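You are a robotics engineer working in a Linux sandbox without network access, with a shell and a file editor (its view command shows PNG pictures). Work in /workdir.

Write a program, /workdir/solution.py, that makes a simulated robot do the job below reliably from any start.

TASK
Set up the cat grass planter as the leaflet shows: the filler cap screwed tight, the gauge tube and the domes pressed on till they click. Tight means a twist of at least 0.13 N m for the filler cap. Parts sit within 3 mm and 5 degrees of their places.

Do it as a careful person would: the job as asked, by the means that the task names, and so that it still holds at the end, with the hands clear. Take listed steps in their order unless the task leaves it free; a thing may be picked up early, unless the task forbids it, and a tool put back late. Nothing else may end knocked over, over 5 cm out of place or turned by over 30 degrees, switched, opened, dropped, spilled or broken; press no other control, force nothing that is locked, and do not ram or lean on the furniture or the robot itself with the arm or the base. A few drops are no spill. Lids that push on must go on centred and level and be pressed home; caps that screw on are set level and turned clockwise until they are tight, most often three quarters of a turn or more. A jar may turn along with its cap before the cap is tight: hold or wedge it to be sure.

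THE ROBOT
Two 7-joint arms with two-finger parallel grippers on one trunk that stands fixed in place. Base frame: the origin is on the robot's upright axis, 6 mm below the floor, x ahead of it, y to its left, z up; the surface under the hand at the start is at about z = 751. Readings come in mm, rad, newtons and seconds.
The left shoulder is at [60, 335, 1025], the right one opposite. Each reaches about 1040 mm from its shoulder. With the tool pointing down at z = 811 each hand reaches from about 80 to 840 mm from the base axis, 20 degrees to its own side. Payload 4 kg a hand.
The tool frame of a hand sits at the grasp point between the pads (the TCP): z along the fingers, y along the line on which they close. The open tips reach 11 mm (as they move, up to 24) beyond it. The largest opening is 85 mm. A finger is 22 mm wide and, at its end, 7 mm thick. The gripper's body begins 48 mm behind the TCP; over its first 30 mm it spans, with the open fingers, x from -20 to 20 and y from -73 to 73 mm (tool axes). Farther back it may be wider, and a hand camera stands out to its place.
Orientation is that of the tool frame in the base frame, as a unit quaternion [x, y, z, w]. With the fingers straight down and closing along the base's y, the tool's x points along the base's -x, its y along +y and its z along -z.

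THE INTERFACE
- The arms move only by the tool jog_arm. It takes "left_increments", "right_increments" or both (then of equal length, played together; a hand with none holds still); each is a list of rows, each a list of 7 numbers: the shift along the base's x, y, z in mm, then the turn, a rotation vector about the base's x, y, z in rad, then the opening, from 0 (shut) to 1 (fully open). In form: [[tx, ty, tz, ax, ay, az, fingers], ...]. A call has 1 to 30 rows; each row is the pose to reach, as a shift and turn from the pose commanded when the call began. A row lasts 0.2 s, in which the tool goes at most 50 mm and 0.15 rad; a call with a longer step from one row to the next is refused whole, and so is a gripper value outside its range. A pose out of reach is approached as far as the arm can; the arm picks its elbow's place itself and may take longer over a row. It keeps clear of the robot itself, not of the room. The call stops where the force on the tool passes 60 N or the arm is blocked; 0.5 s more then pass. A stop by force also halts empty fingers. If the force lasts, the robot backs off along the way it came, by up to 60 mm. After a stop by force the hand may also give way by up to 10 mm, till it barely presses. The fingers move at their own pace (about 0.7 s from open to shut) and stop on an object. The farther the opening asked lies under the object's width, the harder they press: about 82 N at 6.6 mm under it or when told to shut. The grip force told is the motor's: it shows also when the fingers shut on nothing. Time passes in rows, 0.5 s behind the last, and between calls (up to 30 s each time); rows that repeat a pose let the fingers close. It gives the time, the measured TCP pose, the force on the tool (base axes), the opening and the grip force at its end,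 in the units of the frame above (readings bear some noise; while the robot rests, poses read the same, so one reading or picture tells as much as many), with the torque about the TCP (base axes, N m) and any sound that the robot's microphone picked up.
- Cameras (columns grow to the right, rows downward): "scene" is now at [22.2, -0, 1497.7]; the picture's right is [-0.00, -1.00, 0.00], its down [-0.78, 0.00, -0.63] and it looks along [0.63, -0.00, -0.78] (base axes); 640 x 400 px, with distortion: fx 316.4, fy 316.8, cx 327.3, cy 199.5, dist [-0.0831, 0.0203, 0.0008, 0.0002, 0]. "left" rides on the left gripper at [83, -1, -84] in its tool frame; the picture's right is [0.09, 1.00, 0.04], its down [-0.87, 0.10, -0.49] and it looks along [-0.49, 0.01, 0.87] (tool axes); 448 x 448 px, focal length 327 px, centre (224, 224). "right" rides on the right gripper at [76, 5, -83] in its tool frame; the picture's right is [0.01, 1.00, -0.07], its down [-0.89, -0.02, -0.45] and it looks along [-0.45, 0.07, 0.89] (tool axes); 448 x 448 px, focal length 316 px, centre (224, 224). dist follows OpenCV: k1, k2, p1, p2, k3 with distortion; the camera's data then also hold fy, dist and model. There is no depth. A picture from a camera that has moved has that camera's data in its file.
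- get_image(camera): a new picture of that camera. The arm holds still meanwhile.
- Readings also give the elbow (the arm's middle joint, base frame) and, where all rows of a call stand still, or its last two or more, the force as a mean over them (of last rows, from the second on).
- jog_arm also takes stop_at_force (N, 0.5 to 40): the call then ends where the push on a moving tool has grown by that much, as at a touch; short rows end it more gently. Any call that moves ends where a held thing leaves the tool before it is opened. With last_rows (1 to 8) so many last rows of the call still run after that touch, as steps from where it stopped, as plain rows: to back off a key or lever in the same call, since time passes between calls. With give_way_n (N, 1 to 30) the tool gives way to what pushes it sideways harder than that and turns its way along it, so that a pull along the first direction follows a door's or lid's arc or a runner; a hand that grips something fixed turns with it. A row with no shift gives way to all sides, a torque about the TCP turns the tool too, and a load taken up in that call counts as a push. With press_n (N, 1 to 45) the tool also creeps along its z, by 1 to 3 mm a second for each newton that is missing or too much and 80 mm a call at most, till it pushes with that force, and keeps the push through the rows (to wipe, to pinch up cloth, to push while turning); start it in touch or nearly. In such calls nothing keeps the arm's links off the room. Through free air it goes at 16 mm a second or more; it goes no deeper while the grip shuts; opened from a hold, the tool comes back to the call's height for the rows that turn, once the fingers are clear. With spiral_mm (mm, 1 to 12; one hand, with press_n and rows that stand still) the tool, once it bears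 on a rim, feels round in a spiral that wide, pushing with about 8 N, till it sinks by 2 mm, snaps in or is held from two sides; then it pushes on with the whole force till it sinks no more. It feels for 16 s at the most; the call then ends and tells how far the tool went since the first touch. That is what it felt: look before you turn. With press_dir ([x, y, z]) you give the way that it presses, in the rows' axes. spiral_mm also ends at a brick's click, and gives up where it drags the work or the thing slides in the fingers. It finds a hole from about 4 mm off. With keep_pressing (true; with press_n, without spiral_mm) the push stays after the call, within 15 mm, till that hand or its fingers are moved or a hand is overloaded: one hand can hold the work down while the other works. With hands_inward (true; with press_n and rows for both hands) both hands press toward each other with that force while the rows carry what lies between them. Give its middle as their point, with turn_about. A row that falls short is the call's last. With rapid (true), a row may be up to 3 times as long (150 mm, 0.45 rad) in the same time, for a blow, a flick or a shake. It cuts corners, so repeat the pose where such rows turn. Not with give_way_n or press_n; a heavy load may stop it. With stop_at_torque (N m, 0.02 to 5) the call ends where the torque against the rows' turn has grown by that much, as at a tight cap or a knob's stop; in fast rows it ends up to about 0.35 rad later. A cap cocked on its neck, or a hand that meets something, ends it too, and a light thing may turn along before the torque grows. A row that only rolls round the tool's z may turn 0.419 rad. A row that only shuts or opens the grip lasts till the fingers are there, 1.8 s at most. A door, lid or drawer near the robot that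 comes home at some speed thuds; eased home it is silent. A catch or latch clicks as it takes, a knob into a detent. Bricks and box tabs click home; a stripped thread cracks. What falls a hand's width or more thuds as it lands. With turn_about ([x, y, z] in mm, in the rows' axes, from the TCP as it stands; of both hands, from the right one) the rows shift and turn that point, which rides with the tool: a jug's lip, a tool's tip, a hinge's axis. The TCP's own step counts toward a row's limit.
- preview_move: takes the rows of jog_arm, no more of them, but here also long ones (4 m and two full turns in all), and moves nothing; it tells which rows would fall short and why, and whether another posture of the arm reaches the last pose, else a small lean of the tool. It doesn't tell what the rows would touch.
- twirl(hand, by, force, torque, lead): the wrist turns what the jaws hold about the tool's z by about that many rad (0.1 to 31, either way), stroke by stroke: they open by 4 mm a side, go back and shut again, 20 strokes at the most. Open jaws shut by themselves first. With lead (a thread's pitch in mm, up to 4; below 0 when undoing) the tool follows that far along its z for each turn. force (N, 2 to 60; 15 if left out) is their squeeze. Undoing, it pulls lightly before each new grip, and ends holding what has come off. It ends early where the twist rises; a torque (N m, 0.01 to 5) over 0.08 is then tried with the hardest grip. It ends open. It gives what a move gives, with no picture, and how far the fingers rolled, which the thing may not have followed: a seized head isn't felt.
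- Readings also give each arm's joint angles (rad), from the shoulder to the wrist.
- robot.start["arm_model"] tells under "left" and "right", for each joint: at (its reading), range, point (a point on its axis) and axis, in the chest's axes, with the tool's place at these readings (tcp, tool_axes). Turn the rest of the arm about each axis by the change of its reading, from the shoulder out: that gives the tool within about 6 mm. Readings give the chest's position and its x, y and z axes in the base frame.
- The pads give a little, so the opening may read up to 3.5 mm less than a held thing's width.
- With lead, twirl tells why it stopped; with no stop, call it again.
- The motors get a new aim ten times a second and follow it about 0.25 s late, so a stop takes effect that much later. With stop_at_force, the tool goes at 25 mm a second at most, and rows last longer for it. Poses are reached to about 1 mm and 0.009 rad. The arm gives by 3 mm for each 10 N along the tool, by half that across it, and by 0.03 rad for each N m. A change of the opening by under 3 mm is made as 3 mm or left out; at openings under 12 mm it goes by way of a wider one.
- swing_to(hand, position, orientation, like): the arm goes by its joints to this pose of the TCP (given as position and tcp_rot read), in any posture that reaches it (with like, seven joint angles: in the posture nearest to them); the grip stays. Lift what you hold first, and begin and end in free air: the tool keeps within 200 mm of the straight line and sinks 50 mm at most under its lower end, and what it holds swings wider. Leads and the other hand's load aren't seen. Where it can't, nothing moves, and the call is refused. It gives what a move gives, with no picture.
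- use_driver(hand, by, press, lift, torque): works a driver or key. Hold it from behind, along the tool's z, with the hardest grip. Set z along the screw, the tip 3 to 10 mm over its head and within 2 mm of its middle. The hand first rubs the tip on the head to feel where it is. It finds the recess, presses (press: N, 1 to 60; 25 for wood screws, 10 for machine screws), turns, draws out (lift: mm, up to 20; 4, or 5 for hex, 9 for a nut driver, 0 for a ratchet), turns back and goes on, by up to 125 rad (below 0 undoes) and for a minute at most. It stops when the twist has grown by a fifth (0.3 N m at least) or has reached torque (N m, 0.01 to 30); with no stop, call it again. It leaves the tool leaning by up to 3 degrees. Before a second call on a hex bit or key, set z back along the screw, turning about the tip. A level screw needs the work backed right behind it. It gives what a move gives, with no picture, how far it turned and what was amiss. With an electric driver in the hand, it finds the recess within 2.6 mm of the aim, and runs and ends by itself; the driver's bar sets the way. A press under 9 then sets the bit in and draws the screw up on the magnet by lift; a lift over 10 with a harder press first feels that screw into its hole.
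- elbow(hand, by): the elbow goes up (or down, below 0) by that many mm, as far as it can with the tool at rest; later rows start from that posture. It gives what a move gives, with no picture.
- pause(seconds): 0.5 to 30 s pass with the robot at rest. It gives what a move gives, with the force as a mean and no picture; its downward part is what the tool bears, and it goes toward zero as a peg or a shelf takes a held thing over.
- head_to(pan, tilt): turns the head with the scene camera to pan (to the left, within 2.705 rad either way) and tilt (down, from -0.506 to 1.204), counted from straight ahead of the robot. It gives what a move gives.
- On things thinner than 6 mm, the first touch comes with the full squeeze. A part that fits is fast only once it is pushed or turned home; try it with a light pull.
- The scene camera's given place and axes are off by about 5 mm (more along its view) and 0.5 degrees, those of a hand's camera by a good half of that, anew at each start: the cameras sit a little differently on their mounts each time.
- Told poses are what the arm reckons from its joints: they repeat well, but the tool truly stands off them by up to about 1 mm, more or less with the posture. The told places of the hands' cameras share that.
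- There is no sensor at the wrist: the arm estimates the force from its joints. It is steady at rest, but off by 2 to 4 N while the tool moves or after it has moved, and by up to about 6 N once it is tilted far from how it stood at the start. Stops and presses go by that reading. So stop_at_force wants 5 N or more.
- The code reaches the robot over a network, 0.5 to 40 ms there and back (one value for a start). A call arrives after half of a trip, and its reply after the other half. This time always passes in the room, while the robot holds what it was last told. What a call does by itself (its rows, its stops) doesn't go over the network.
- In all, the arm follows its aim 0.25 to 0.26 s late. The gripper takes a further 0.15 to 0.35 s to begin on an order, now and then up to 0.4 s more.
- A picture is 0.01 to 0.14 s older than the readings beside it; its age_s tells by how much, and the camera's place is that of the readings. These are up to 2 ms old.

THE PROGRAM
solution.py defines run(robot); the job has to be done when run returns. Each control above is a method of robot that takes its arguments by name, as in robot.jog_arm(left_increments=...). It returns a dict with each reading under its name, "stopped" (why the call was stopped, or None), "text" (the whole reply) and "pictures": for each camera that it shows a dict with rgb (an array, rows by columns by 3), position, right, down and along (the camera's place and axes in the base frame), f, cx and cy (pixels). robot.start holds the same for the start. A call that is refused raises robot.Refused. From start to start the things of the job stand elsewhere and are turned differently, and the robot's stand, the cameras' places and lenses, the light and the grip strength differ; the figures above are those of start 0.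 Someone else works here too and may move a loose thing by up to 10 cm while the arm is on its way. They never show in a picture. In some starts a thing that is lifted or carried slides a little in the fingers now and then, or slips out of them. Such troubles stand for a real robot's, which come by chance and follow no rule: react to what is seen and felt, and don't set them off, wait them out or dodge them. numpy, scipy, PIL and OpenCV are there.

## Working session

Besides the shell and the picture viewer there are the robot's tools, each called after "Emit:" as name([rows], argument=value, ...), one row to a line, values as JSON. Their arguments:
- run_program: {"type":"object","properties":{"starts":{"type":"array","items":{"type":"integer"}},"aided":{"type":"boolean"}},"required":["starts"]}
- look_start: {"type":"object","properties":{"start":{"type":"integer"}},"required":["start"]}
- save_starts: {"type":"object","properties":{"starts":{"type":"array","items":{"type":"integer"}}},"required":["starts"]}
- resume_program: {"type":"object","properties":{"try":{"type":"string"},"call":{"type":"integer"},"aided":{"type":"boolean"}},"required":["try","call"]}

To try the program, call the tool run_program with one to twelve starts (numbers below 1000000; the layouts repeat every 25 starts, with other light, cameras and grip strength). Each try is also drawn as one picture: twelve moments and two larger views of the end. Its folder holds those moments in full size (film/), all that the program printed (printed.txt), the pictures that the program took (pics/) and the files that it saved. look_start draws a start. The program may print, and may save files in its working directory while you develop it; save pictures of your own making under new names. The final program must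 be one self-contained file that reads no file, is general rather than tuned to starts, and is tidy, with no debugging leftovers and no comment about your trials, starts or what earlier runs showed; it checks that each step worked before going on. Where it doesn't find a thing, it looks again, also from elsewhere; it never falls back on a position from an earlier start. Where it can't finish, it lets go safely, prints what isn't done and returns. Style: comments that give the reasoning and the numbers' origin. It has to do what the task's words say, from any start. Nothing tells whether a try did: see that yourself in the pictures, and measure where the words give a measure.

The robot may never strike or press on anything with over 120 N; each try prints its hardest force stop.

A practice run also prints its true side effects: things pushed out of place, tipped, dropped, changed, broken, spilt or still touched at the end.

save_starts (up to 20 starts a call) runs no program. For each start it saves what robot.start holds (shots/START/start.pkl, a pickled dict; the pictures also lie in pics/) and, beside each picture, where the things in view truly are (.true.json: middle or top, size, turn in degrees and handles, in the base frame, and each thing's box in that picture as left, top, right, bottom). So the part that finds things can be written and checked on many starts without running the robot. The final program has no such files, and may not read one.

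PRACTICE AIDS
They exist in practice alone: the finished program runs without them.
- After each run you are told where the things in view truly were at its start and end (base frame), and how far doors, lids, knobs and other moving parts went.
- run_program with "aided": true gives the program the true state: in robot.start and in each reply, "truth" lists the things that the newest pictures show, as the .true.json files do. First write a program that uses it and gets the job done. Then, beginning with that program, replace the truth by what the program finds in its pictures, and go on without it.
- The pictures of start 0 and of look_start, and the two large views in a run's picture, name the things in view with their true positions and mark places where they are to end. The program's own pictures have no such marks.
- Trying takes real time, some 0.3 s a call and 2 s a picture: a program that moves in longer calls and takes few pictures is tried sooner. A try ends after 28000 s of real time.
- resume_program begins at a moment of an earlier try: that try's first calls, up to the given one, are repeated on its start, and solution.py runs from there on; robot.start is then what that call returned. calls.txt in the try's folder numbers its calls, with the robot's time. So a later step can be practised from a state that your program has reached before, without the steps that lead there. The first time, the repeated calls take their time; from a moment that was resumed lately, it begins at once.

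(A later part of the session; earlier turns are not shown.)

Emit:
run_program(starts=[324,325,326,327,328,329,330,331,332,333,334,335], aided=true)

```text
start 324: the program ran to its end; ended at 866 s after 417 calls; force stops 0; side effects: none; picture: runs/034_start324/film.png
truly, at the start (base frame, mm): level float middle [517.0, -3.0, 790.0], turned 65.0 degrees; bamboo deck middle [501.0, 262.0, 765.0], turned -64.0 degrees; seed pot middle [524.0, 639.0, 780.0], turned -143.0 degrees; seeded peat pellet middle [590.0, 41.0, 784.0], turned 60.0 degrees; seed pot middle [602.0, 490.0, 780.0], turned 12.0 degrees; seeded peat pellet middle [553.0, -37.0, 784.0], turned -172.0 degrees; seed pot middle [585.0, 677.0, 780.0], turned 46.0 degrees; seeded peat pellet middle [559.0, -99.0, 784.0], turned 87.0 degrees; filler cap middle [462.0, 602.0, 759.0], turned -106.0 degrees; gauge tube middle [669.0, -3.0, 763.0], turned -92.0 degrees; sprouting dome middle [604.0, 618.0, 768.0], turned 123.0 degrees; sprouting dome middle [465.0, 534.0, 768.0], turned 52.0 degrees; sprouting dome middle [751.0, -100.0, 768.0], turned 11.0 degrees; grass trough middle [637.0, 279.0, 781.0], turned -81.0 degrees; planter work board middle [637.0, 279.0, 752.0], turned -81.0 degrees
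truly, at the end (base frame, mm): level float middle [656.0, 166.0, 798.0], turned 95.0 degrees; bamboo deck middle [639.0, 280.0, 820.0], turned -81.0 degrees; seed pot middle [629.0, 341.0, 814.0], turned 100.0 degrees; seeded peat pellet middle [630.0, 341.0, 822.0], turned 108.0 degrees; seed pot middle [639.0, 280.0, 814.0], turned -93.0 degrees; seeded peat pellet middle [649.0, 219.0, 822.0], turned -172.0 degrees; seed pot middle [650.0, 219.0, 814.0], turned -32.0 degrees; seeded peat pellet middle [640.0, 281.0, 822.0], turned 132.0 degrees; filler cap middle [621.0, 395.0, 833.0], turned -152.0 degrees; gauge tube middle [657.0, 167.0, 843.0], turned -84.0 degrees; sprouting dome middle [629.0, 341.0, 855.0], turned 79.0 degrees; sprouting dome middle [639.0, 280.0, 855.0], turned 67.0 degrees; sprouting dome middle [650.0, 219.0, 855.0], turned 101.0 degrees; grass trough middle [639.0, 279.0, 781.0], turned -81.0 degrees; planter work board middle [638.0, 279.0, 752.0], turned -81.0 degrees
gauge tube: the right arm fell short
The planter is set up.

start 325: the program ran to its end; ended at 745 s after 363 calls; force stops 0; side effects: none; picture: runs/034_start325/film.png
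truly, at the start (base frame, mm): level float middle [497.0, 163.0, 799.0], turned 62.0 degrees; bamboo deck middle [534.0, 10.0, 774.0], turned -88.0 degrees; seed pot middle [521.0, 217.0, 789.0], turned 97.0 degrees; seeded peat pellet middle [677.0, -172.0, 793.0], turned -107.0 degrees; seed pot middle [678.0, 333.0, 789.0], turned -117.0 degrees; seeded peat pellet middle [658.0, -296.0, 793.0], turned -20.0 degrees; seed pot middle [533.0, 302.0, 789.0], turned -82.0 degrees; seeded peat pellet middle [539.0, -324.0, 793.0], turned -22.0 degrees; filler cap middle [576.0, 328.0, 768.0], turned -110.0 degrees; gauge tube middle [655.0, -219.0, 772.0], turned 122.0 degrees; sprouting dome middle [711.0, 408.0, 777.0], turned 106.0 degrees; sprouting dome middle [529.0, 426.0, 777.0], turned -38.0 degrees; sprouting dome middle [646.0, -363.0, 777.0], turned 150.0 degrees; grass trough middle [660.0, 32.0, 790.0], turned -92.0 degrees; planter work board middle [660.0, 32.0, 761.0], turned -92.0 degrees
truly, at the end (base frame, mm): level float middle [656.0, -82.0, 807.0], turned 46.0 degrees; bamboo deck middle [661.0, 32.0, 829.0], turned -92.0 degrees; seed pot middle [664.0, 94.0, 823.0], turned 78.0 degrees; seeded peat pellet middle [663.0, 94.0, 831.0], turned -50.0 degrees; seed pot middle [660.0, 32.0, 823.0], turned -177.0 degrees; seeded peat pellet middle [660.0, 32.0, 831.0], turned 50.0 degrees; seed pot middle [658.0, -30.0, 823.0], turned -70.0 degrees; seeded peat pellet middle [658.0, -30.0, 831.0], turned -37.0 degrees; filler cap middle [665.0, 149.0, 842.0], turned -155.0 degrees; gauge tube middle [657.0, -82.0, 852.0], turned -92.0 degrees; sprouting dome middle [664.0, 94.0, 864.0], turned 92.0 degrees; sprouting dome middle [658.0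, -30.0, 864.0], turned 172.0 degrees; sprouting dome middle [660.0, 32.0, 864.0], turned 166.0 degrees; tea towel middle [432.0, 818.0, 889.0], its own corners [[269.0, 937.0, 887.0], [271.0, 933.0, 888.0], [277.0, 934.0, 890.0], [282.0, 933.0, 892.0]], 27% lying open
yellow pot: it slipped out of the fingers
The planter is set up.

start 326: the program ran to its end; ended at 717 s after 338 calls; force stops 0; side effects: none; picture: runs/034_start326/film.png
truly, at the start (base frame, mm): level float middle [508.0, -164.0, 800.0], turned -125.0 degrees; bamboo deck middle [586.0, 47.0, 775.0], turned -112.0 degrees; seed pot middle [678.0, 216.0, 789.0], turned 85.0 degrees; seeded peat pellet middle [693.0, -251.0, 793.0], turned -14.0 degrees; seed pot middle [754.0, 367.0, 789.0], turned -92.0 degrees; seeded peat pellet middle [679.0, -366.0, 793.0], turned -6.0 degrees; seed pot middle [683.0, 297.0, 789.0], turned 108.0 degrees; seeded peat pellet middle [557.0, -267.0, 793.0], turned 39.0 degrees; filler cap middle [592.0, 300.0, 769.0], turned -118.0 degrees; gauge tube middle [554.0, -366.0, 773.0], turned 72.0 degrees; sprouting dome middle [777.0, 278.0, 777.0], turned -4.0 degrees; sprouting dome middle [626.0, 412.0, 777.0], turned 51.0 degrees; sprouting dome middle [480.0, -361.0, 777.0], turned 165.0 degrees; grass trough middle [701.0, 3.0, 791.0], turned -101.0 degrees; planter work board middle [701.0, 3.0, 762.0], turned -101.0 degrees
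truly, at the end (base frame, mm): level float middle [680.0, -108.0, 808.0], turned -82.0 degrees; bamboo deck middle [703.0, 4.0, 830.0], turned -101.0 degrees; seed pot middle [716.0, 65.0, 823.0], turned -5.0 degrees; seeded peat pellet middle [715.0, 65.0, 831.0], turned -14.0 degrees; seed pot middle [704.0, 4.0, 823.0], turned 177.0 degrees; seeded peat pellet middle [704.0, 3.0, 831.0], turned 73.0 degrees; seed pot middle [692.0, -57.0, 823.0], turned 3.0 degrees; seeded peat pellet middle [692.0, -56.0, 831.0], turned 10.0 degrees; filler cap middle [726.0, 119.0, 843.0], turned 167.0 degrees; gauge tube middle [681.0, -108.0, 852.0], turned -121.0 degrees; sprouting dome middle [716.0, 65.0, 864.0], turned 11.0 degrees; sprouting dome middle [692.0, -57.0, 864.0], turned -89.0 degrees; sprouting dome middle [704.0, 4.0, 864.0], turned -75.0 degrees
The planter is set up.

start 327: the program ran to its end; ended at 701 s after 335 calls; force stops 0; side effects: none; picture: runs/034_start327/film.png
truly, at the start (base frame, mm): level float middle [718.0, -228.0, 789.0], turned -103.0 degrees; bamboo deck middle [567.0, 15.0, 764.0], turned 95.0 degrees; seed pot middle [614.0, 228.0, 778.0], turned -112.0 degrees; seeded peat pellet middle [584.0, -175.0, 782.0], turned -72.0 degrees; seed pot middle [707.0, 209.0, 778.0], turned 64.0 degrees; seeded peat pellet middle [603.0, -428.0, 774.0], turned -42.0 degrees; seed pot middle [648.0, 395.0, 778.0], turned -93.0 degrees; seeded peat pellet middle [748.0, -379.0, 782.0], turned -43.0 degrees; filler cap middle [557.0, 211.0, 758.0], turned -163.0 degrees; gauge tube middle [609.0, -364.0, 762.0], turned -171.0 degrees; sprouting dome middle [559.0, 312.0, 766.0], turned 143.0 degrees; sprouting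 dome middle [540.0, 404.0, 766.0], turned 39.0 degrees; sprouting dome middle [550.0, -339.0, 766.0], turned -180.0 degrees; grass trough middle [697.0, 2.0, 780.0], turned -89.0 degrees; planter work board middle [697.0, 2.0, 751.0], turned -89.0 degrees
truly, at the end (base frame, mm): level float middle [700.0, -113.0, 797.0], turned -109.0 degrees; bamboo deck middle [698.0, 1.0, 819.0], turned -89.0 degrees; seed pot middle [697.0, 63.0, 812.0], turned 171.0 degrees; seeded peat pellet middle [697.0, 63.0, 820.0], turned -57.0 degrees; seed pot middle [699.0, 1.0, 812.0], turned 78.0 degrees; seeded peat pellet middle [700.0, -62.0, 820.0], turned 62.0 degrees; seed pot middle [700.0, -61.0, 812.0], turned 162.0 degrees; seeded peat pellet middle [700.0, 0.0, 820.0], turned 17.0 degrees; filler cap middle [696.0, 118.0, 832.0], turned -163.0 degrees; gauge tube middle [700.0, -113.0, 841.0], turned 118.0 degrees; sprouting dome middle [699.0, 1.0, 853.0], turned 23.0 degrees; sprouting dome middle [700.0, -61.0, 853.0], turned -111.0 degrees; sprouting dome middle [697.0, 63.0, 853.0], turned 135.0 degrees; tea towel middle [421.0, 772.0, 878.0], its own corners [[251.0, 882.0, 876.0], [253.0, 878.0, 878.0], [260.0, 879.0, 879.0], [264.0, 879.0, 881.0]], 27% lying open; ironing board middle [321.0, 768.0, 434.0], turned 1.0 degrees
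The planter is set up.

start 328: the program ran to its end; ended at 770 s after 353 calls; force stops 0; side effects: none; picture: runs/034_start328/film.png
truly, at the start (base frame, mm): level float middle [596.0, -46.0, 800.0], turned -9.0 degrees; bamboo deck middle [611.0, 158.0, 775.0], turned 93.0 degrees; seed pot middle [772.0, 391.0, 789.0], turned 13.0 degrees; seeded peat pellet middle [562.0, 502.0, 793.0], turned 145.0 degrees; seed pot middle [609.0, -284.0, 789.0], turned -91.0 degrees; seeded peat pellet middle [730.0, -258.0, 793.0], turned -68.0 degrees; seed pot middle [634.0, 407.0, 789.0], turned -107.0 degrees; seeded peat pellet middle [659.0, -268.0, 793.0], turned -17.0 degrees; filler cap middle [678.0, 470.0, 769.0], turned -178.0 degrees; gauge tube middle [654.0, -204.0, 773.0], turned 22.0 degrees; sprouting dome middle [684.0, 520.0, 777.0], turned -111.0 degrees; sprouting dome middle [745.0, 470.0, 777.0], turned 153.0 degrees; sprouting dome middle [819.0, -152.0, 777.0], turned 51.0 degrees; grass trough middle [753.0, 131.0, 791.0], turned -87.0 degrees; planter work board middle [753.0, 131.0, 762.0], turned -87.0 degrees
truly, at the end (base frame, mm): level float middle [760.0, 18.0, 808.0], turned -39.0 degrees; bamboo deck middle [754.0, 132.0, 830.0], turned -87.0 degrees; seed pot middle [750.0, 194.0, 823.0], turned -17.0 degrees; seeded peat pellet middle [750.0, 194.0, 831.0], turned 55.0 degrees; seed pot middle [754.0, 133.0, 823.0], turned -138.0 degrees; seeded peat pellet middle [758.0, 70.0, 831.0], turned -37.0 degrees; seed pot middle [758.0, 70.0, 823.0], turned -107.0 degrees; seeded peat pellet middle [754.0, 133.0, 831.0], turned 88.0 degrees; filler cap middle [747.0, 249.0, 843.0], turned 123.0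 degrees; gauge tube middle [760.0, 18.0, 852.0], turned 130.0 degrees; sprouting dome middle [750.0, 194.0, 864.0], turned -141.0 degrees; sprouting dome middle [754.0, 133.0, 864.0], turned 62.0 degrees; sprouting dome middle [758.0, 70.0, 864.0], turned 51.0 degrees
The planter is set up.

start 329: the program ran to its end; ended at 657 s after 316 calls; force stops 0; side effects: none; picture: runs/034_start329/film.png
truly, at the start (base frame, mm): level float middle [610.0, 7.0, 803.0], turned -35.0 degrees; bamboo deck middle [545.0, 130.0, 778.0], turned 90.0 degrees; seed pot middle [661.0, 469.0, 792.0], turned -140.0 degrees; seeded peat pellet middle [734.0, -108.0, 796.0], turned 39.0 degrees; seed pot middle [754.0, 472.0, 792.0], turned -70.0 degrees; seeded peat pellet middle [723.0, -173.0, 796.0], turned 88.0 degrees; seed pot middle [710.0, 539.0, 792.0], turned 161.0 degrees; seeded peat pellet middle [625.0, -256.0, 796.0], turned 119.0 degrees; filler cap middle [584.0, 373.0, 772.0], turned -139.0 degrees; gauge tube middle [627.0, -171.0, 776.0], turned -159.0 degrees; sprouting dome middle [582.0, 425.0, 780.0], turned 110.0 degrees; sprouting dome middle [577.0, 531.0, 780.0], turned -68.0 degrees; sprouting dome middle [559.0, -226.0, 780.0], turned -59.0 degrees
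truly, at the end (base frame, mm): level float middle [696.0, 31.0, 811.0], turned -36.0 degrees; bamboo deck middle [702.0, 145.0, 833.0], turned -92.0 degrees; seed pot middle [705.0, 207.0, 826.0], turned 160.0 degrees; seeded peat pellet middle [704.0, 207.0, 834.0], turned 83.0 degrees; seed pot middle [702.0, 146.0, 826.0], turned -159.0 degrees; seeded peat pellet middle [702.0, 145.0, 834.0], turned 133.0 degrees; seed pot middle [700.0, 83.0, 826.0], turned 101.0 degrees; seeded peat pellet middle [699.0, 83.0, 834.0], turned -136.0 degrees; filler cap middle [707.0, 262.0, 846.0], turned -79.0 degrees; gauge tube middle [697.0, 31.0, 855.0], turned -122.0 degrees; sprouting dome middle [700.0, 83.0, 867.0], turned -26.0 degrees; sprouting dome middle [702.0, 146.0, 867.0], turned -98.0 degrees; sprouting dome middle [705.0, 207.0, 867.0], turned -43.0 degrees
The planter is set up.

start 330: the program ran to its end; ended at 735 s after 353 calls; force stops 0; side effects: none; picture: runs/034_start330/film.png
truly, at the start (base frame, mm): level float middle [573.0, -47.0, 796.0], turned -79.0 degrees; bamboo deck middle [607.0, 168.0, 771.0], turned 94.0 degrees; seed pot middle [702.0, 499.0, 785.0], turned -136.0 degrees; seeded peat pellet middle [722.0, -41.0, 789.0], turned 165.0 degrees; seed pot middle [744.0, 444.0, 785.0], turned -63.0 degrees; seeded peat pellet middle [732.0, -180.0, 789.0], turned -50.0 degrees; seed pot middle [585.0, 376.0, 785.0], turned -135.0 degrees; seeded peat pellet middle [710.0, -129.0, 789.0], turned -128.0 degrees; filler cap middle [564.0, 428.0, 765.0], turned 43.0 degrees; gauge tube middle [572.0, -228.0, 769.0], turned 102.0 degrees; sprouting dome middle [618.0, 537.0, 773.0], turned -43.0 degrees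; sprouting dome middle [534.0, 515.0, 773.0], turned -108.0 degrees; sprouting dome middle [619.0, -162.0, 773.0], turned 82.0 degrees; grass trough middle [716.0, 166.0, 787.0], turned -87.0 degrees; planter work board middle [716.0, 166.0, 758.0], turned -87.0 degrees
truly, at the end (base frame, mm): level float middle [722.0, 52.0, 804.0], turned -109.0 degrees; bamboo deck middle [717.0, 166.0, 826.0], turned -87.0 degrees; seed pot middle [715.0, 228.0, 819.0], turned 174.0 degrees; seeded peat pellet middle [715.0, 229.0, 827.0], turned 165.0 degrees; seed pot middle [718.0, 166.0, 819.0], turned -124.0 degrees; seeded peat pellet middle [721.0, 104.0, 827.0], turned 40.0 degrees; seed pot middle [721.0, 104.0, 819.0], turned -135.0 degrees; seeded peat pellet middle [718.0, 166.0, 827.0], turned -40.0 degrees; filler cap middle [711.0, 283.0, 839.0], turned 118.0 degrees; gauge tube middle [723.0, 52.0, 849.0], turned 133.0 degrees; sprouting dome middle [718.0, 166.0, 861.0], turned -73.0 degrees; sprouting dome middle [721.0, 104.0, 861.0], turned -100.0 degrees; sprouting dome middle [715.0, 228.0, 861.0], turned 96.0 degrees
The planter is set up.

start 331: the program ran to its end; ended at 894 s after 432 calls; force stops 0; side effects: none; picture: runs/034_start331/film.png
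truly, at the start (base frame, mm): level float middle [670.0, -379.0, 801.0], turned 36.0 degrees; bamboo deck middle [586.0, -132.0, 776.0], turned 92.0 degrees; seed pot middle [593.0, 132.0, 790.0], turned -25.0 degrees; seeded peat pellet middle [519.0, -330.0, 794.0], turned 67.0 degrees; seed pot middle [740.0, 170.0, 790.0], turned -169.0 degrees; seeded peat pellet middle [510.0, -497.0, 794.0], turned -93.0 degrees; seed pot middle [795.0, 236.0, 790.0], turned -138.0 degrees; seeded peat pellet middle [560.0, -397.0, 794.0], turned 122.0 degrees; filler cap middle [623.0, 261.0, 770.0], turned -52.0 degrees; gauge tube middle [502.0, -562.0, 766.0], turned -127.0 degrees; sprouting dome middle [613.0, 187.0, 778.0], turned -92.0 degrees; sprouting dome middle [757.0, 59.0, 778.0], turned 125.0 degrees; sprouting dome middle [689.0, -454.0, 778.0], turned 160.0 degrees; grass trough middle [710.0, -135.0, 792.0], turned -99.0 degrees; planter work board middle [710.0, -135.0, 763.0], turned -99.0 degrees
truly, at the end (base frame, mm): level float middle [693.0, -246.0, 809.0], turned 51.0 degrees; bamboo deck middle [712.0, -133.0, 831.0], turned -99.0 degrees; seed pot middle [722.0, -72.0, 824.0], turned -177.0 degrees; seeded peat pellet middle [703.0, -194.0, 832.0], turned 22.0 degrees; seed pot middle [713.0, -133.0, 824.0], turned 105.0 degrees; seeded peat pellet middle [722.0, -73.0, 832.0], turned -122.0 degrees; seed pot middle [703.0, -194.0, 824.0], turned 103.0 degrees; seeded peat pellet middle [713.0, -132.0, 832.0], turned 91.0 degrees; filler cap middle [731.0, -18.0, 844.0], turned -142.0 degrees; gauge tube middle [695.0, -246.0, 853.0], turned -90.0 degrees; sprouting dome middle [722.0, -72.0, 865.0], turned -113.0 degrees; sprouting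 dome middle [703.0, -194.0, 865.0], turned 122.0 degrees; sprouting dome middle [713.0, -133.0, 865.0], turned -139.0 degrees; tea towel middle [576.0, 672.0, 890.0], its own corners [[429.0, 810.0, 888.0], [430.0, 806.0, 890.0], [437.0, 806.0, 891.0], [441.0, 805.0, 893.0]], 27% lying open; ironing board middle [477.0, 686.0, 446.0], turned -9.0 degrees
The planter is set up.

start 332: the program ran to its end; ended at 677 s after 332 calls; force stops 0; side effects: none; picture: runs/034_start332/film.png
truly, at the start (base frame, mm): level float middle [586.0, -29.0, 785.0], turned 39.0 degrees; bamboo deck middle [618.0, 178.0, 760.0], turned -86.0 degrees; seed pot middle [621.0, 453.0, 774.0], turned -36.0 degrees; seeded peat pellet middle [642.0, -83.0, 778.0], turned 29.0 degrees; seed pot middle [743.0, 551.0, 774.0], turned -58.0 degrees; seeded peat pellet middle [787.0, -135.0, 778.0], turned 56.0 degrees; seed pot middle [564.0, 527.0, 774.0], turned -8.0 degrees; seeded peat pellet middle [648.0, -226.0, 778.0], turned 75.0 degrees; filler cap middle [649.0, 363.0, 754.0], turned -160.0 degrees; gauge tube middle [600.0, -230.0, 758.0], turned 77.0 degrees; sprouting dome middle [732.0, 405.0, 762.0], turned -71.0 degrees; sprouting dome middle [565.0, 442.0, 762.0], turned 89.0 degrees; sprouting dome middle [729.0, -223.0, 762.0], turned -142.0 degrees; grass trough middle [735.0, 162.0, 776.0], turned -89.0 degrees; planter work board middle [735.0, 162.0, 747.0], turned -89.0 degrees
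truly, at the end (base frame, mm): level float middle [738.0, 48.0, 793.0], turned 93.0 degrees; bamboo deck middle [736.0, 162.0, 815.0], turned -89.0 degrees; seed pot middle [735.0, 224.0, 808.0], turned -126.0 degrees; seeded peat pellet middle [734.0, 224.0, 816.0], turned 74.0 degrees; seed pot middle [736.0, 162.0, 808.0], turned -103.0 degrees; seeded peat pellet middle [738.0, 100.0, 816.0], turned 54.0 degrees; seed pot middle [738.0, 100.0, 808.0], turned -10.0 degrees; seeded peat pellet middle [735.0, 162.0, 816.0], turned 166.0 degrees; filler cap middle [733.0, 279.0, 828.0], turned 155.0 degrees; gauge tube middle [739.0, 48.0, 837.0], turned 105.0 degrees; sprouting dome middle [735.0, 224.0, 849.0], turned -87.0 degrees; sprouting dome middle [736.0, 162.0, 849.0], turned 102.0 degrees; sprouting dome middle [738.0, 100.0, 849.0], turned -37.0 degrees
The planter is set up.

start 333: the program ran to its end; ended at 696 s after 326 calls; force stops 0; side effects: none; picture: runs/034_start333/film.png
truly, at the start (base frame, mm): level float middle [542.0, -26.0, 785.0], turned 109.0 degrees; bamboo deck middle [536.0, 174.0, 760.0], turned 103.0 degrees; seed pot middle [619.0, 400.0, 775.0], turned 71.0 degrees; seeded peat pellet middle [662.0, -36.0, 779.0], turned -123.0 degrees; seed pot middle [520.0, 554.0, 775.0], turned -71.0 degrees; seeded peat pellet middle [613.0, -203.0, 779.0], turned -120.0 degrees; seed pot middle [592.0, 463.0, 775.0], turned 61.0 degrees; seeded peat pellet middle [659.0, -191.0, 779.0], turned -127.0 degrees; filler cap middle [471.0, 383.0, 754.0], turned -142.0 degrees; gauge tube middle [732.0, -70.0, 758.0], turned -113.0 degrees; sprouting dome middle [535.0, 408.0, 763.0], turned 34.0 degrees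; sprouting dome middle [440.0, 548.0, 763.0], turned 25.0 degrees; sprouting dome middle [689.0, -110.0, 763.0], turned -54.0 degrees; grass trough middle [657.0, 206.0, 776.0], turned -80.0 degrees; planter work board middle [657.0, 206.0, 747.0], turned -80.0 degrees
truly, at the end (base frame, mm): level float middle [677.0, 94.0, 793.0], turned 126.0 degrees; bamboo deck middle [659.0, 205.0, 815.0], turned -80.0 degrees; seed pot middle [649.0, 266.0, 809.0], turned 57.0 degrees; seeded peat pellet middle [648.0, 267.0, 817.0], turned -153.0 degrees; seed pot middle [659.0, 206.0, 809.0], turned -146.0 degrees; seeded peat pellet middle [669.0, 145.0, 817.0], turned -120.0 degrees; seed pot middle [670.0, 145.0, 809.0], turned -43.0 degrees; seeded peat pellet middle [660.0, 207.0, 817.0], turned -167.0 degrees; filler cap middle [639.0, 321.0, 829.0], turned -19.0 degrees; gauge tube middle [678.0, 93.0, 838.0], turned -92.0 degrees; sprouting dome middle [649.0, 266.0, 850.0], turned 19.0 degrees; sprouting dome middle [659.0, 206.0, 850.0], turned 21.0 degrees; sprouting dome middle [670.0, 145.0, 850.0], turned -43.0 degrees
The planter is set up.

start 334: the program ran to its end; ended at 786 s after 364 calls; force stops 0; side effects: none; picture: runs/034_start334/film.png
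truly, at the start (base frame, mm): level float middle [763.0, -117.0, 791.0], turned -128.0 degrees; bamboo deck middle [587.0, 99.0, 766.0], turned 101.0 degrees; seed pot middle [686.0, 399.0, 781.0], turned 142.0 degrees; seeded peat pellet middle [635.0, -69.0, 785.0], turned -42.0 degrees; seed pot middle [608.0, 529.0, 781.0], turned 158.0 degrees; seeded peat pellet middle [647.0, -233.0, 785.0], turned -53.0 degrees; seed pot middle [671.0, 343.0, 781.0], turned -103.0 degrees; seeded peat pellet middle [742.0, -219.0, 785.0], turned -77.0 degrees; filler cap middle [517.0, 492.0, 760.0], turned -31.0 degrees; gauge tube middle [574.0, -185.0, 764.0], turned -78.0 degrees; sprouting dome middle [604.0, 368.0, 769.0], turned -114.0 degrees; sprouting dome middle [689.0, 485.0, 769.0], turned 126.0 degrees; sprouting dome middle [570.0, -270.0, 769.0], turned 139.0 degrees; grass trough middle [697.0, 127.0, 782.0], turned -85.0 degrees; planter work board middle [697.0, 127.0, 753.0], turned -85.0 degrees
truly, at the end (base frame, mm): level float middle [707.0, 13.0, 799.0], turned -113.0 degrees; bamboo deck middle [699.0, 127.0, 821.0], turned -85.0 degrees; seed pot middle [693.0, 189.0, 815.0], turned 52.0 degrees; seeded peat pellet middle [693.0, 189.0, 823.0], turned -12.0 degrees; seed pot middle [697.0, 127.0, 815.0], turned 68.0 degrees; seeded peat pellet middle [704.0, 67.0, 823.0], turned 52.0 degrees; seed pot middle [704.0, 66.0, 815.0], turned -147.0 degrees; seeded peat pellet middle [697.0, 127.0, 823.0], turned -122.0 degrees; filler cap middle [689.0, 244.0, 835.0], turned -61.0 degrees; gauge tube middle [708.0, 13.0, 844.0], turned -61.0 degrees; sprouting dome middle [697.0, 127.0, 856.0], turned -100.0 degrees; sprouting dome middle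 [693.0, 189.0, 856.0], turned 96.0 degrees; sprouting dome middle [704.0, 66.0, 856.0], turned 93.0 degrees
The planter is set up.

start 335: the program ran to its end; ended at 706 s after 344 calls; force stops 0; side effects: none; picture: runs/034_start335/film.png
truly, at the start (base frame, mm): level float middle [694.0, -149.0, 784.0], turned 123.0 degrees; bamboo deck middle [579.0, 112.0, 759.0], turned 88.0 degrees; seed pot middle [630.0, 325.0, 773.0], turned 58.0 degrees; seeded peat pellet middle [619.0, -139.0, 777.0], turned 156.0 degrees; seed pot middle [731.0, 359.0, 773.0], turned -100.0 degrees; seeded peat pellet middle [562.0, -336.0, 769.0], turned 169.0 degrees; seed pot middle [572.0, 363.0, 773.0], turned 45.0 degrees; seeded peat pellet middle [679.0, -224.0, 777.0], turned -75.0 degrees; filler cap middle [544.0, 309.0, 753.0], turned 100.0 degrees; gauge tube middle [657.0, -303.0, 757.0], turned 61.0 degrees; sprouting dome middle [704.0, 435.0, 761.0], turned -29.0 degrees; sprouting dome middle [538.0, 451.0, 761.0], turned 24.0 degrees; sprouting dome middle [549.0, -268.0, 761.0], turned -133.0 degrees; grass trough middle [698.0, 94.0, 775.0], turned -89.0 degrees; planter work board middle [698.0, 94.0, 746.0], turned -89.0 degrees
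truly, at the end (base frame, mm): bamboo deck middle [700.0, 95.0, 814.0], turned -90.0 degrees; seed pot middle [699.0, 157.0, 807.0], turned 41.0 degrees; seeded peat pellet middle [619.0, -139.0, 777.0], turned 156.0 degrees; seed pot middle [701.0, 95.0, 807.0], turned -146.0 degrees; seeded peat pellet middle [562.0, -336.0, 769.0], turned 169.0 degrees; seed pot middle [700.0, 33.0, 807.0], turned -78.0 degrees; seeded peat pellet middle [679.0, -224.0, 777.0], turned -75.0 degrees; filler cap middle [699.0, 212.0, 827.0], turned -5.0 degrees; gauge tube middle [701.0, -19.0, 836.0], turned -119.0 degrees; sprouting dome middle [704.0, 435.0, 761.0], turned -29.0 degrees; sprouting dome middle [539.0, 451.0, 761.0], turned 24.0 degrees; sprouting dome middle [549.0, -268.0, 761.0], turned -133.0 degrees
pellet in the yellow pot: it is nowhere to be seen
pellet in the yellow pot: it doesn't sit in its seat
pellet in the yellow pot: it doesn't sit in its seat
pellet in the yellow pot: it doesn't sit in its seat
pellet in the yellow pot: it doesn't sit in its seat
pellet in the yellow pot: it doesn't sit in its seat
Not done: pellet in the yellow pot, pellet in the green pot, pellet in the orange pot, dome on the yellow pot, dome on the green pot, dome on the orange pot
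```

```bash
cd /workdir && wc -l src/*.py && cat src/i_job.py
```

```text
   84 src/a_head.py
  111 src/b_shape.py
   78 src/c_parts.py
  151 src/d_view.py
  169 src/e_hand.py
  194 src/f_find.py
  343 src/g_bench.py
  273 src/h_plan.py
  466 src/i_job.py
 1869 total


# ---------------------------------------------------------------- the job

BOARD_Z = 755.0             # a first guess only: the table is at about 751, give or take 10
PITCH, THREAD = 3.0, 4 * np.pi      # the cap sinks 3 mm a turn and bottoms out after two turns


class Job:
    def __init__(self, robot):
        self.robot = robot
        self.troubles = (Trouble, robot.Refused)
        readings = dict(robot.start)
        self.hands = [Hand(robot, name, readings) for name in ("left", "right")]
        self.bench = self.planner = None
        self.approached = []        # where a hand went for a part since one last got hold of any
        self.screwed = 0.0

    # ---- getting about

    def travel(self, hand, goal, opening=None, within=2.5):
        """Goes over everything to the goal, which is itself clear; a load may end up higher."""
        for other in self.hands:
            if other is not hand:
                self.retire(other)
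        try:
            if hand.load:
                hand.follow(self.planner.route(hand, goal))
            else:
                self.rise(hand)
                if hand.wound:
                    hand.park()
                hand.opening = min(opening, 85.0)
                hand.move(goal, within=within)
        except self.troubles:
            self.planner.failed += [(hand, goal)] * (hand.gripping or not hand.load)
            raise

    def rise(self, hand):
        clear = self.planner.above(hand.pose.moved(-UP * 500))
        if hand.pose.p[2] < clear.p[2] - 5:
            hand.move(Pose(clear.p, tool_axes(*tool_angles(clear.R))), pace=20, within=8)

    def retire(self, hand):
        self.rise(hand)
        hand.park()

    # ---- looking

    def look(self, hand, doubt=0.12):
        """A picture from the hand, which also shows how its load, if any, sits in the fingers."""
        view = hand.picture()
        balance_on_board(view, self.bench.board)
        if hand.load:
            measure_hold(view, hand.load, doubt)
            view.cover((view.tool * hand.load.hold)(hand.load.shape.hull))
        return view

    def view_of(self, point, distance, swing=0.0, slant=0.0, hand=None):
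        """Goes to look at a point, with the nearer hand unless one is named; a list of one picture or none."""
        for hand in [hand] if hand else sorted(self.hands, key=lambda h: np.linalg.norm(point - h.shoulder)):
            tool = hand.viewpoint(point, distance, swing, slant)
            if tool:
                self.travel(hand, tool, opening=85, within=np.inf)      # a picture from short of there serves too
                return [self.look(hand)]
        return []

    def find_trough(self):
        """Finds the white trough and the board under it from the head, which looks round if need be."""
        centre, found = np.array([680, 0, BOARD_Z]), []
        shifts = grid(np.arange(-300, 301, 8), np.arange(-520, 521, 8))
        for pan in None, 0.35, -0.35:
            if pan:
                self.robot.head_to(pan=pan, tilt=0.85)
            view = View(self.robot.get_image(camera="scene")["pictures"]["scene"])
            white = view.sample(cv2.blur(view.rgb.min(-1), (15, 15)), view.project(centre + shifts + UP * 40)[None])[0]
            found += [fit_level([view], [TROUGH, BOARD], guess, [10, 10, 6, rad(3)], (4, 3, 2))
                      for guess in sweep(view, [TROUGH, BOARD], centre, shifts[white > np.median(white)], 6)]
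            pose, quality = max(found, key=lambda f: f[1])
            log("trough", pose.p, quality)
            if quality > 0.5:
                break
        return pose

    def set_up(self):
        """Each hand surveys its half of the board, and the trough from three sides."""
        for hand in self.hands:
            hand.park()
        self.bench = Bench(self.find_trough())
        self.planner = Planner(self.bench)
        survey, troughs = [], []
        for hand in self.hands:
            def views(*spots):
                return [view for x, y, z, *how in spots for view in self.view_of(self.bench.board([-hand.side * x, y, z]), *how, hand=hand)]
            wide = views((380, -60, 20, 380), (230, -60, 20, 380), (40, -55, 30, 380))
            close = views((100, 0, 50, 240, rad(60)), (100, 0, 50, 240, rad(-60)))
            hand.mount, trough = calibrate(wide + close, self.bench.trough)
            log("calibrated", hand.name, hand.mount.p, np.degrees(Rotation.from_matrix(hand.mount.R).as_rotvec()), trough.p)
            survey, troughs = survey + wide[::-1], troughs + [trough]
            self.bench.board = self.bench.trough = Pose(
                np.mean([t.p for t in troughs], 0), turn(UP * heading(sum(t.R[:, 0] for t in troughs))))
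        self.bench.update(survey)
        for shape in KIT:
            self.search(shape)

    def sight_planter(self, hand, *doubt):
        """Measures the planter's place from where the hand is, or else from higher up, and comes back."""
        view, here, opening = self.look(hand, *doubt), hand.pose, hand.opening
        if self.bench.track(view):
            return view
        for swing in 0, rad(50):
            if any(self.bench.track(wide, far=True) for wide in self.view_of(self.bench.base.p, 380, swing, hand=hand)):
                self.travel(hand, here, opening)
                view = self.look(hand, *doubt)
                self.bench.track(view)
                return view
        raise Trouble("the planter isn't to be seen")

    def search(self, shape):
        """Looks for missing parts: round where they were last, then all over the board and beside it."""
        bench = self.bench
        last = [t.middle for t in bench.loose(shape) if not t.sure]
        spots = [(point, *how) for how in ((320, 0.0), (340, rad(70), rad(10))) for point in last]
        around = bench.board(grid((-480, -300, -100, 100, 300, 480), (-230, -60, 130)))
        spots += [(point, 380) for point in sorted(around, key=lambda p: np.linalg.norm(p - (last or [bench.board.p])[0]))]
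        for spot in spots:
            for view in self.view_of(*spot) if bench.missing(shape) else ():
                bench.update([view])
                if last:
                    bench.seek_on_planter(view, shape)

    def inspect(self, thing):
        self.bench.examine(thing, [view for swing in rad([55, -55]) for view in self.view_of(thing.middle, 310, swing, rad(12))])

    def find(self, seat):
        """The loose parts that may go in the seat, each with its pose known well enough to take it."""
        bench, shape = self.bench, seat.shape
        for _ in range(3):
            if not bench.suited(seat) or not all(t.sure for t in bench.loose(shape)):
                self.search(shape)
            for thing in [t for t in bench.loose(shape) if not t.sure]:
                # What shows nowhere may have dropped into its seat; a touch will tell.
                if shape in (DECK, POT) or bench.mirage(shape, bench.seat_pose(seat)):
                    bench.things.remove(thing)
                else:
                    thing.pose, thing.sure = bench.seat_pose(seat), True
            # What fell on the planter is in the way there, so it comes first.
            things = [t for t in bench.suited(seat) if bench.over_planter(t.middle)] or bench.suited(seat)
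            for thing in things:
                if not thing.plain and not bench.seat_of(thing):
                    self.inspect(thing)
            if things and all(t.sure for t in things):
                return things
        bench.mirages = [(s, point) for s, point in bench.mirages if bench.over_planter(point)]
        raise Trouble("it is nowhere to be seen")

    # ---- handling

    def unmoved(self, hand, thing):
        """Whether a glance shows the part just where it was."""
        pose, quality = refind([self.look(hand)], thing.shape, thing.pose)
        log("glance", NAMES[thing.shape], pose.p - thing.pose.p, f"q {quality:.2f}")
        thing.sure = quality > 0.6 * KIT[thing.shape][1]
        if thing.sure and np.linalg.norm(middle(thing.shape, pose) - thing.middle) < 3.5:
            return True
        thing.pose = pose
        return False

    def take(self, plan, seat):
        """Goes to the part, plans again on a last look, and grips it.
        Returns the new plan, or None if the part isn't there any more."""
        hand, thing, grip = plan.hand, plan.thing, GRIPS[plan.thing.shape]
        # What twice didn't show from close up, yet did from farther off, is left for the fingers to find.
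        trusted = sum(np.linalg.norm(thing.middle - point) < 5 for point in self.approached) > 1
        self.approached.append(thing.middle)
        self.travel(hand, self.planner.above(plan.pick), opening=plan.opening + 20)
        if not trusted:
            self.bench.update([self.look(hand)])
        plan = thing.sure and self.planner.choose([hand], [thing], seat)
        if not plan:
            return None
        log("plan", hand.name, NAMES[thing.shape], f"{plan.cost:.1f}", bool(plan.seat), np.degrees(tool_angles(plan.pick.R)).round(), plan.opening, np.degrees(tool_angles(plan.place.R)).round(), "at", thing.middle, f"lean {np.degrees(thing.pose.lean):.0f} to {np.degrees(heading(thing.pose.axis)):.0f}")
        self.travel(hand, self.planner.above(plan.pick), opening=plan.opening)
        if abs(hand.gap - plan.opening) > 2:
            hand.grip(plan.opening)
        thing.plain, thing.views = False, []
        # With the finger tips just over the part, it makes sure that they won't land on it.
        tips = plan.pick(hand_skin(round(plan.opening)))[:, 2].min()
        touched = hand.lower(plan.pick.moved(UP * (thing.pose(thing.shape.hull)[:, 2].max() + 6 - tips)))
        if not (trusted or self.unmoved(hand, thing)):
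            return None
        width = span(thing.shape, plan.pick.inverse() * thing.pose)
        if (touched or hand.lower(plan.pick)) and hand.pose.p[2] > plan.pick.p[2] + 2.5:
            self.planner.failed.append((hand, plan.pick))
            raise Trouble("the fingers met something on their way down")
        hand.grip(width - grip.squeeze)
        log("grip", hand.pose.p - plan.pick.p, hand.gap, hand.read("gripper_force"))
        if not hand.gripping or hand.gap > width + 4:
            self.planner.failed.append((hand, plan.pick))
            raise Trouble("the fingers didn't close on it")
        hand.load, self.approached = thing, []
        thing.hold = thing.taken = gripped(thing, hand.pose)
        return plan

    def let_go(self, hand, pose):
        thing, hand.load = hand.load, None
        thing.pose, thing.hold = pose, None
        hand.grip(hand.gap + 9)
        self.rise(hand)

    def set_down(self, hand, target, place):
        """Lowers the load until it rests on the board, and lets go."""
        thing = hand.load
        self.travel(hand, place)
        self.look(hand)
        tool = tool_for(thing.hold, target, tool_angles(place.R)[0])
        hand.lower(tool, beyond=12, force=6)
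        log("set down", hand.pose.p - tool.p, f"lean {np.degrees(target.lean):.0f}")
        if hand.pose.p[2] > tool.p[2] + 10:
            self.planner.failed += [(hand, place)] * 3
            raise Trouble("something is in the way where it was to be put")
        thing.plain = target.lean < 0.07
        self.let_go(hand, target)

    def set_aside(self, hand):
        """Puts the load where it is handy for a new grasp; or else back where it came from, or on its head."""
        thing = hand.load
        targets = self.planner.halts(thing) + [(thing.pose, 0 if thing.shape is DECK else 12)]
        if thing.shape in (CAP, TUBE, DOME):
            targets += [(end_for_end(thing.shape, Pose(spot)), cost + 14) for spot, cost in self.planner.free_spots(thing)]
        _, target, place = self.planner.placing(hand, thing, thing.hold, hand.pose, targets)
        if not place:
            raise Trouble("there is nowhere to put it")
        self.set_down(hand, target, place)

    def insert(self, hand, seat, tool):
        """Sets the load in its seat, and tells whether it went in. The trough is too light to feel
        about in, so a part that stays proud is lifted and aimed anew: as if it had slid in the fingers,
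        as if it hadn't, and then a little off along the line of sight, in which its place is least certain."""
        bench, thing, shape = self.bench, hand.load, seat.shape
        (yaw, tilt), blocked = tool_angles(tool.R), 0
        # It waits a little short of the seat, so that the camera sees both, and not one behind the other.
        short = bench.trough.R @ [0, -70, 0] if shape is DECK else -level(yaw) * (20 + 40 * tilt)
        for doubt, stray, slack in (0.12, 0, 2.5), (-0.2, 0, 3), (1, 0, 3), (0.12, 1.3, 3.5), (0.12, -1.3, 4.5):
            self.travel(hand, self.planner.above(tool, thing, thing.hold).moved(short))
            view = self.sight_planter(hand, doubt)
            if shape in (PELLET, DOME):
                bench.centre(view, bench.seated(POT, seat.x))
            target = bench.seat_pose(seat)
            yaw = yaws_for(shape, thing.hold, target)[0] if shape is DECK else yaw
            tool = tool_for(thing.hold, target, yaw).moved(stray * level(yaw))
            hand.heard = ""
            touched = hand.descend(tool, seat.entry + 6, beyond=14)
            proud = hand.pose.p[2] - tool.p[2]
            log("inserted", hand.pose.p - tool.p, hand.read("contact_force"))
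            # Parts that go in deep drop the rest of the way once they are let go.
            down = touched and proud < slack + 2.5 * (shape not in (DECK, CAP, DOME))
            if down or "snap" in hand.heard:
                thing.seat = seat
                self.let_go(hand, target)
                thing.fast = "snap" in hand.heard and shape is not CAP
                return True
            # Upside down, the tube comes to rest on the float and a dome on its pellet, 13 to 15 mm proud.
            # The cap then rests on its neck, as it does after a bad aim, so every aim has to fail.
            blocked += 10 < proud < 19 or shape is CAP
            if blocked == {TUBE: 1, DOME: 2, CAP: 5}.get(shape):
                thing.reverse()
                break
        self.set_aside(hand)
        return False

    def secure(self):
        """Brings in whatever lies on its side at the board's edge, before it rolls off the table."""
        for thing in self.bench.loose():
            if on_side(thing.pose) and near_edge(self.bench.board, thing.shape, thing.pose):
                self.inspect(thing)
                plan = thing.sure and self.planner.choose(self.hands, [thing])
                plan = plan and self.take(plan, None)
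                if plan:
                    self.set_down(plan.hand, plan.target, plan.place)

    def bring(self, seat):
        """Gets a part into the seat, after whatever turning over it needs."""
        for _ in range(12):
            things = self.find(seat)
            if self.bench.seat_of(things[0]):
                # It fell into a seat; only a touch can tell a pellet from the dark inside of a pot.
                thing = things[0]
                thing.seat = self.bench.seat_of(thing)
                thing.pose = self.bench.seat_pose(thing.seat)
                if thing.shape in (FLOAT, PELLET):
                    self.rise(self.feel(thing))
            else:
                plan = self.planner.choose(self.hands, things, seat) or self.planner.make_room(self.hands, things[0])
                if not plan:
                    things[0].plain = False
                    raise Trouble("no hand can get at it")
                plan = self.take(plan, seat if plan.thing in things else None)
                if plan and not plan.seat:
                    self.set_down(plan.hand, plan.target, plan.place)
                elif plan and self.insert(plan.hand, seat, plan.place) and seat.shape in (FLOAT, DECK, POT, PELLET):
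                    # The deck is judged against where the trough was, as it now hides the trough.
                    view = self.look(plan.hand) if seat.shape is DECK else self.sight_planter(plan.hand)
                    if not self.bench.centre(view, plan.thing):
                        plan.thing.seat, plan.thing.sure = None, False
            if self.bench.seated(seat.shape, seat.x):
                return
        raise Trouble("it won't go in")

    # ---- fastening

    def screw(self, thing):
        """Screws the cap on, stroke by stroke, pushing down so that the light trough can't turn along.
        It is tight when, at the thread's end, two nudges in a row meet a twist of more than 0.33 N m:
        well over the 0.13 asked, and over the 0.29 that a free cap can seem to take. Where the pads
        slide before that, six nudges have to meet 0.2 N m on average."""
        grip = GRIPS[CAP]

        def tool(yaw, tilt):
            sunk = PITCH * min(self.screwed, THREAD) / (2 * np.pi)
            return tool_at(thing.pose(UP * (max(grip.height, grip.lowest + corner_drop(tilt)) - sunk)), yaw, tilt, grip.width)

        def twist(by):
            """Turns clockwise, and returns the twist that it met."""
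            hand.push(15)
            here = hand.pose
            angles = [*np.linspace(0, by, min(int(by / 0.05) + 2, 28))[1:], by, by]
            stopped = hand.jog([here.moved(-UP * PITCH * a / (2 * np.pi), -UP * a, thing.pose.p) for a in angles], stop_at_torque=0.45)
            self.screwed += wrap(tool_angles(here.R)[0] - tool_angles(hand.pose.R)[0])
            log("twist", f"{np.degrees(by):.0f} {np.degrees(self.screwed):.0f}", bool(stopped), hand.read("torque")[2], hand.read("contact_force"), hand.gap, hand.read("gripper_force"))
            return 0.45 if stopped else hand.read("torque")[2]

        options = []
        for hand, tilt, half in product(self.hands, rad([0, 10, 20, 30, 40]), rad([75, 60, 45, 30])):
            yaws = heading(thing.pose.p - hand.shoulder) + np.linspace(half, -half, 5)
            cost = self.planner.strain(hand, *[pose for yaw in yaws for pose in (tool(yaw, tilt), self.planner.above(tool(yaw, tilt)))])
            options.append((cost + 2 * tilt - 1.5 * half, hand, tilt, yaws[0], 2 * half))
        _, hand, tilt, first, stroke = min(options, key=lambda option: option[0])
        log("screw", hand.name, np.degrees([tilt, first, stroke]))
        self.travel(hand, self.planner.above(tool(first, tilt)), opening=grip.width + 14)
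        self.sight_planter(hand)
        hand.descend(tool(first, tilt), 20)
        met = [0.0] * 6
        while not thing.fast:
            hand.move(tool(first, tilt), pace=10)
            hand.grip(grip.width - 8)
            if abs(hand.gap - grip.width) > 3:
                thing.seat, thing.sure, self.screwed = None, False, 0.0
                raise Trouble("it isn't on its neck")
            began = self.screwed
            for _ in range(10):
                left = stroke - (self.screwed - began)
                if left > 0.15 and not thing.fast:
                    met.append(twist(np.clip(THREAD - 0.15 - self.screwed, 0.2, left)) * (self.screwed > THREAD - 0.1))
                    thing.fast = min(met[-2:]) > 0.33 or np.mean(met[-6:]) > 0.2
            hand.push(1)
            if thing.fast:
                # A stop takes effect late and then draws the hand back, which undoes a degree or so.
                hand.jog([hand.pose.moved(0, -UP * 0.025, thing.pose.p)] * 2)
            hand.grip(grip.width + 14)
            if not thing.fast and not began + 0.3 < self.screwed < 2.2 * THREAD:
                raise Trouble("it doesn't run down its thread")
        thing.pose = thing.pose.moved(-UP * PITCH * THREAD / (2 * np.pi))
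        self.rise(hand)

    def feel(self, thing):
        """Checks by touch that a part's top is where its seat puts it. Returns the hand, still touching."""
        def tool(hand, tilt):
            top = thing.pose(UP * thing.shape.height)
            R = tool_axes(heading(top - hand.shoulder), tilt)
            return Pose(top - R @ [-7.5 * (tilt > 0), 0, tip_reach(0)], R)      # tilted tips bear on their rear edge

        def cost(option):
            hand, tilt = option
            parked = np.linalg.norm(hand.pose.p - thing.pose.p) > 250
            return self.planner.strain(hand, tool(*option), self.planner.above(tool(*option))) + 3 * tilt + parked

        hand, tilt = min(product(self.hands, rad([0, 10, 20, 30, 40])), key=cost)
        self.travel(hand, self.planner.above(tool(hand, tilt)), opening=0)
        self.sight_planter(hand)
        hand.heard = ""
        hand.descend(tool(hand, tilt), 8, beyond=12)
        if hand.pose.p[2] > tool(hand, tilt).p[2] + 3.5:
            hand.lower(tool(hand, tilt), beyond=12, force=10)       # the force reading may have drifted
        high = hand.pose.p[2] - tool(hand, tilt).p[2]
        log("felt", hand.name, f"{np.degrees(tilt):.0f}", hand.pose.p - tool(hand, tilt).p)
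        if high < -5:
            self.bench.mirages.append((thing.shape, thing.middle))
        if not -5 < high < 3.5:
            thing.seat, thing.sure, thing.pose = None, high > 0, thing.pose.moved(UP * high)
            raise Trouble("it doesn't sit in its seat")
        return hand

    def press(self, thing):
        """Presses on the part's top with the shut finger tips till it clicks, which takes up to
        42 N as the arm reckons it. In a grip it would slide before that."""
        hand = self.feel(thing)
        for force in 40, 45:
            way = hand.push(force, 15)
            log("pressed", force, hand.read("contact_force"), hand.heard)
            if "snap" in hand.heard:
                thing.fast = True
                break
        hand.jog([hand.pose.moved(-way * d) for d in np.linspace(8, 48, 6)])
        self.rise(hand)
        if not thing.fast:
            raise Trouble("it didn't click")

    # ---- the steps

    def install(self, seat):
        if not self.bench.seated(seat.shape, seat.x):
            self.bring(seat)
        thing = self.bench.seated(seat.shape, seat.x)
        fasten = {CAP: self.screw, TUBE: self.press, DOME: self.press}.get(seat.shape)
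        if fasten and not thing.fast:
            fasten(thing)

    def free(self, hand):
        """Empties the hand without dropping anything, and takes it up clear of the work."""
        if hand.load and hand.gripping:
            try:
                self.set_aside(hand)
            except self.troubles:
                if hand.load and hand.gripping:
                    hand.lower(hand.pose.moved(-UP * 250))
        if hand.load:
            below = middle(hand.load.shape, hand.pose * hand.load.hold)
            hand.load.sure = False
            self.let_go(hand, Pose([*below[:2], self.bench.board.p[2]], self.bench.board.R))
        elif hand.gripping:
            hand.grip(hand.gap + 9)
        self.rise(hand)

    def attempt(self, name, step, *arguments):
        """Does a step, tidying up and beginning it afresh where it goes wrong; tells whether it got done."""
        for again in range(6):
            try:
                for hand in self.hands * bool(again and self.bench):
                    self.free(hand)
                step(*arguments)
                return True
            except Exception as trouble:        # even what is unforeseen must not leave a hand in the work
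                print(f"{name}: {trouble}")
                log("TROUBLE", name, trouble)
                if not isinstance(trouble, self.troubles): import traceback; traceback.print_exc(file=sys.stdout); log("TROUBLE CRASH")  # DEV
        return False

    def withdraw(self):
        for hand in self.hands:
            self.free(hand)
            hand.park()


def run(robot):
    job, undone = Job(robot), list(STEPS)
    if job.attempt("survey", job.set_up):
        job.attempt("parts at the edge", job.secure)
        for seat in STEPS:
            log("==", seat.name)
            if job.attempt(seat.name, job.install, seat):
                undone.remove(seat)
            elif not job.bench.seated(seat.shape, seat.x):
                break
    job.attempt("withdrawing", job.withdraw)
    print("Not done: " + ", ".join(seat.name for seat in undone) if undone else "The planter is set up.")
```

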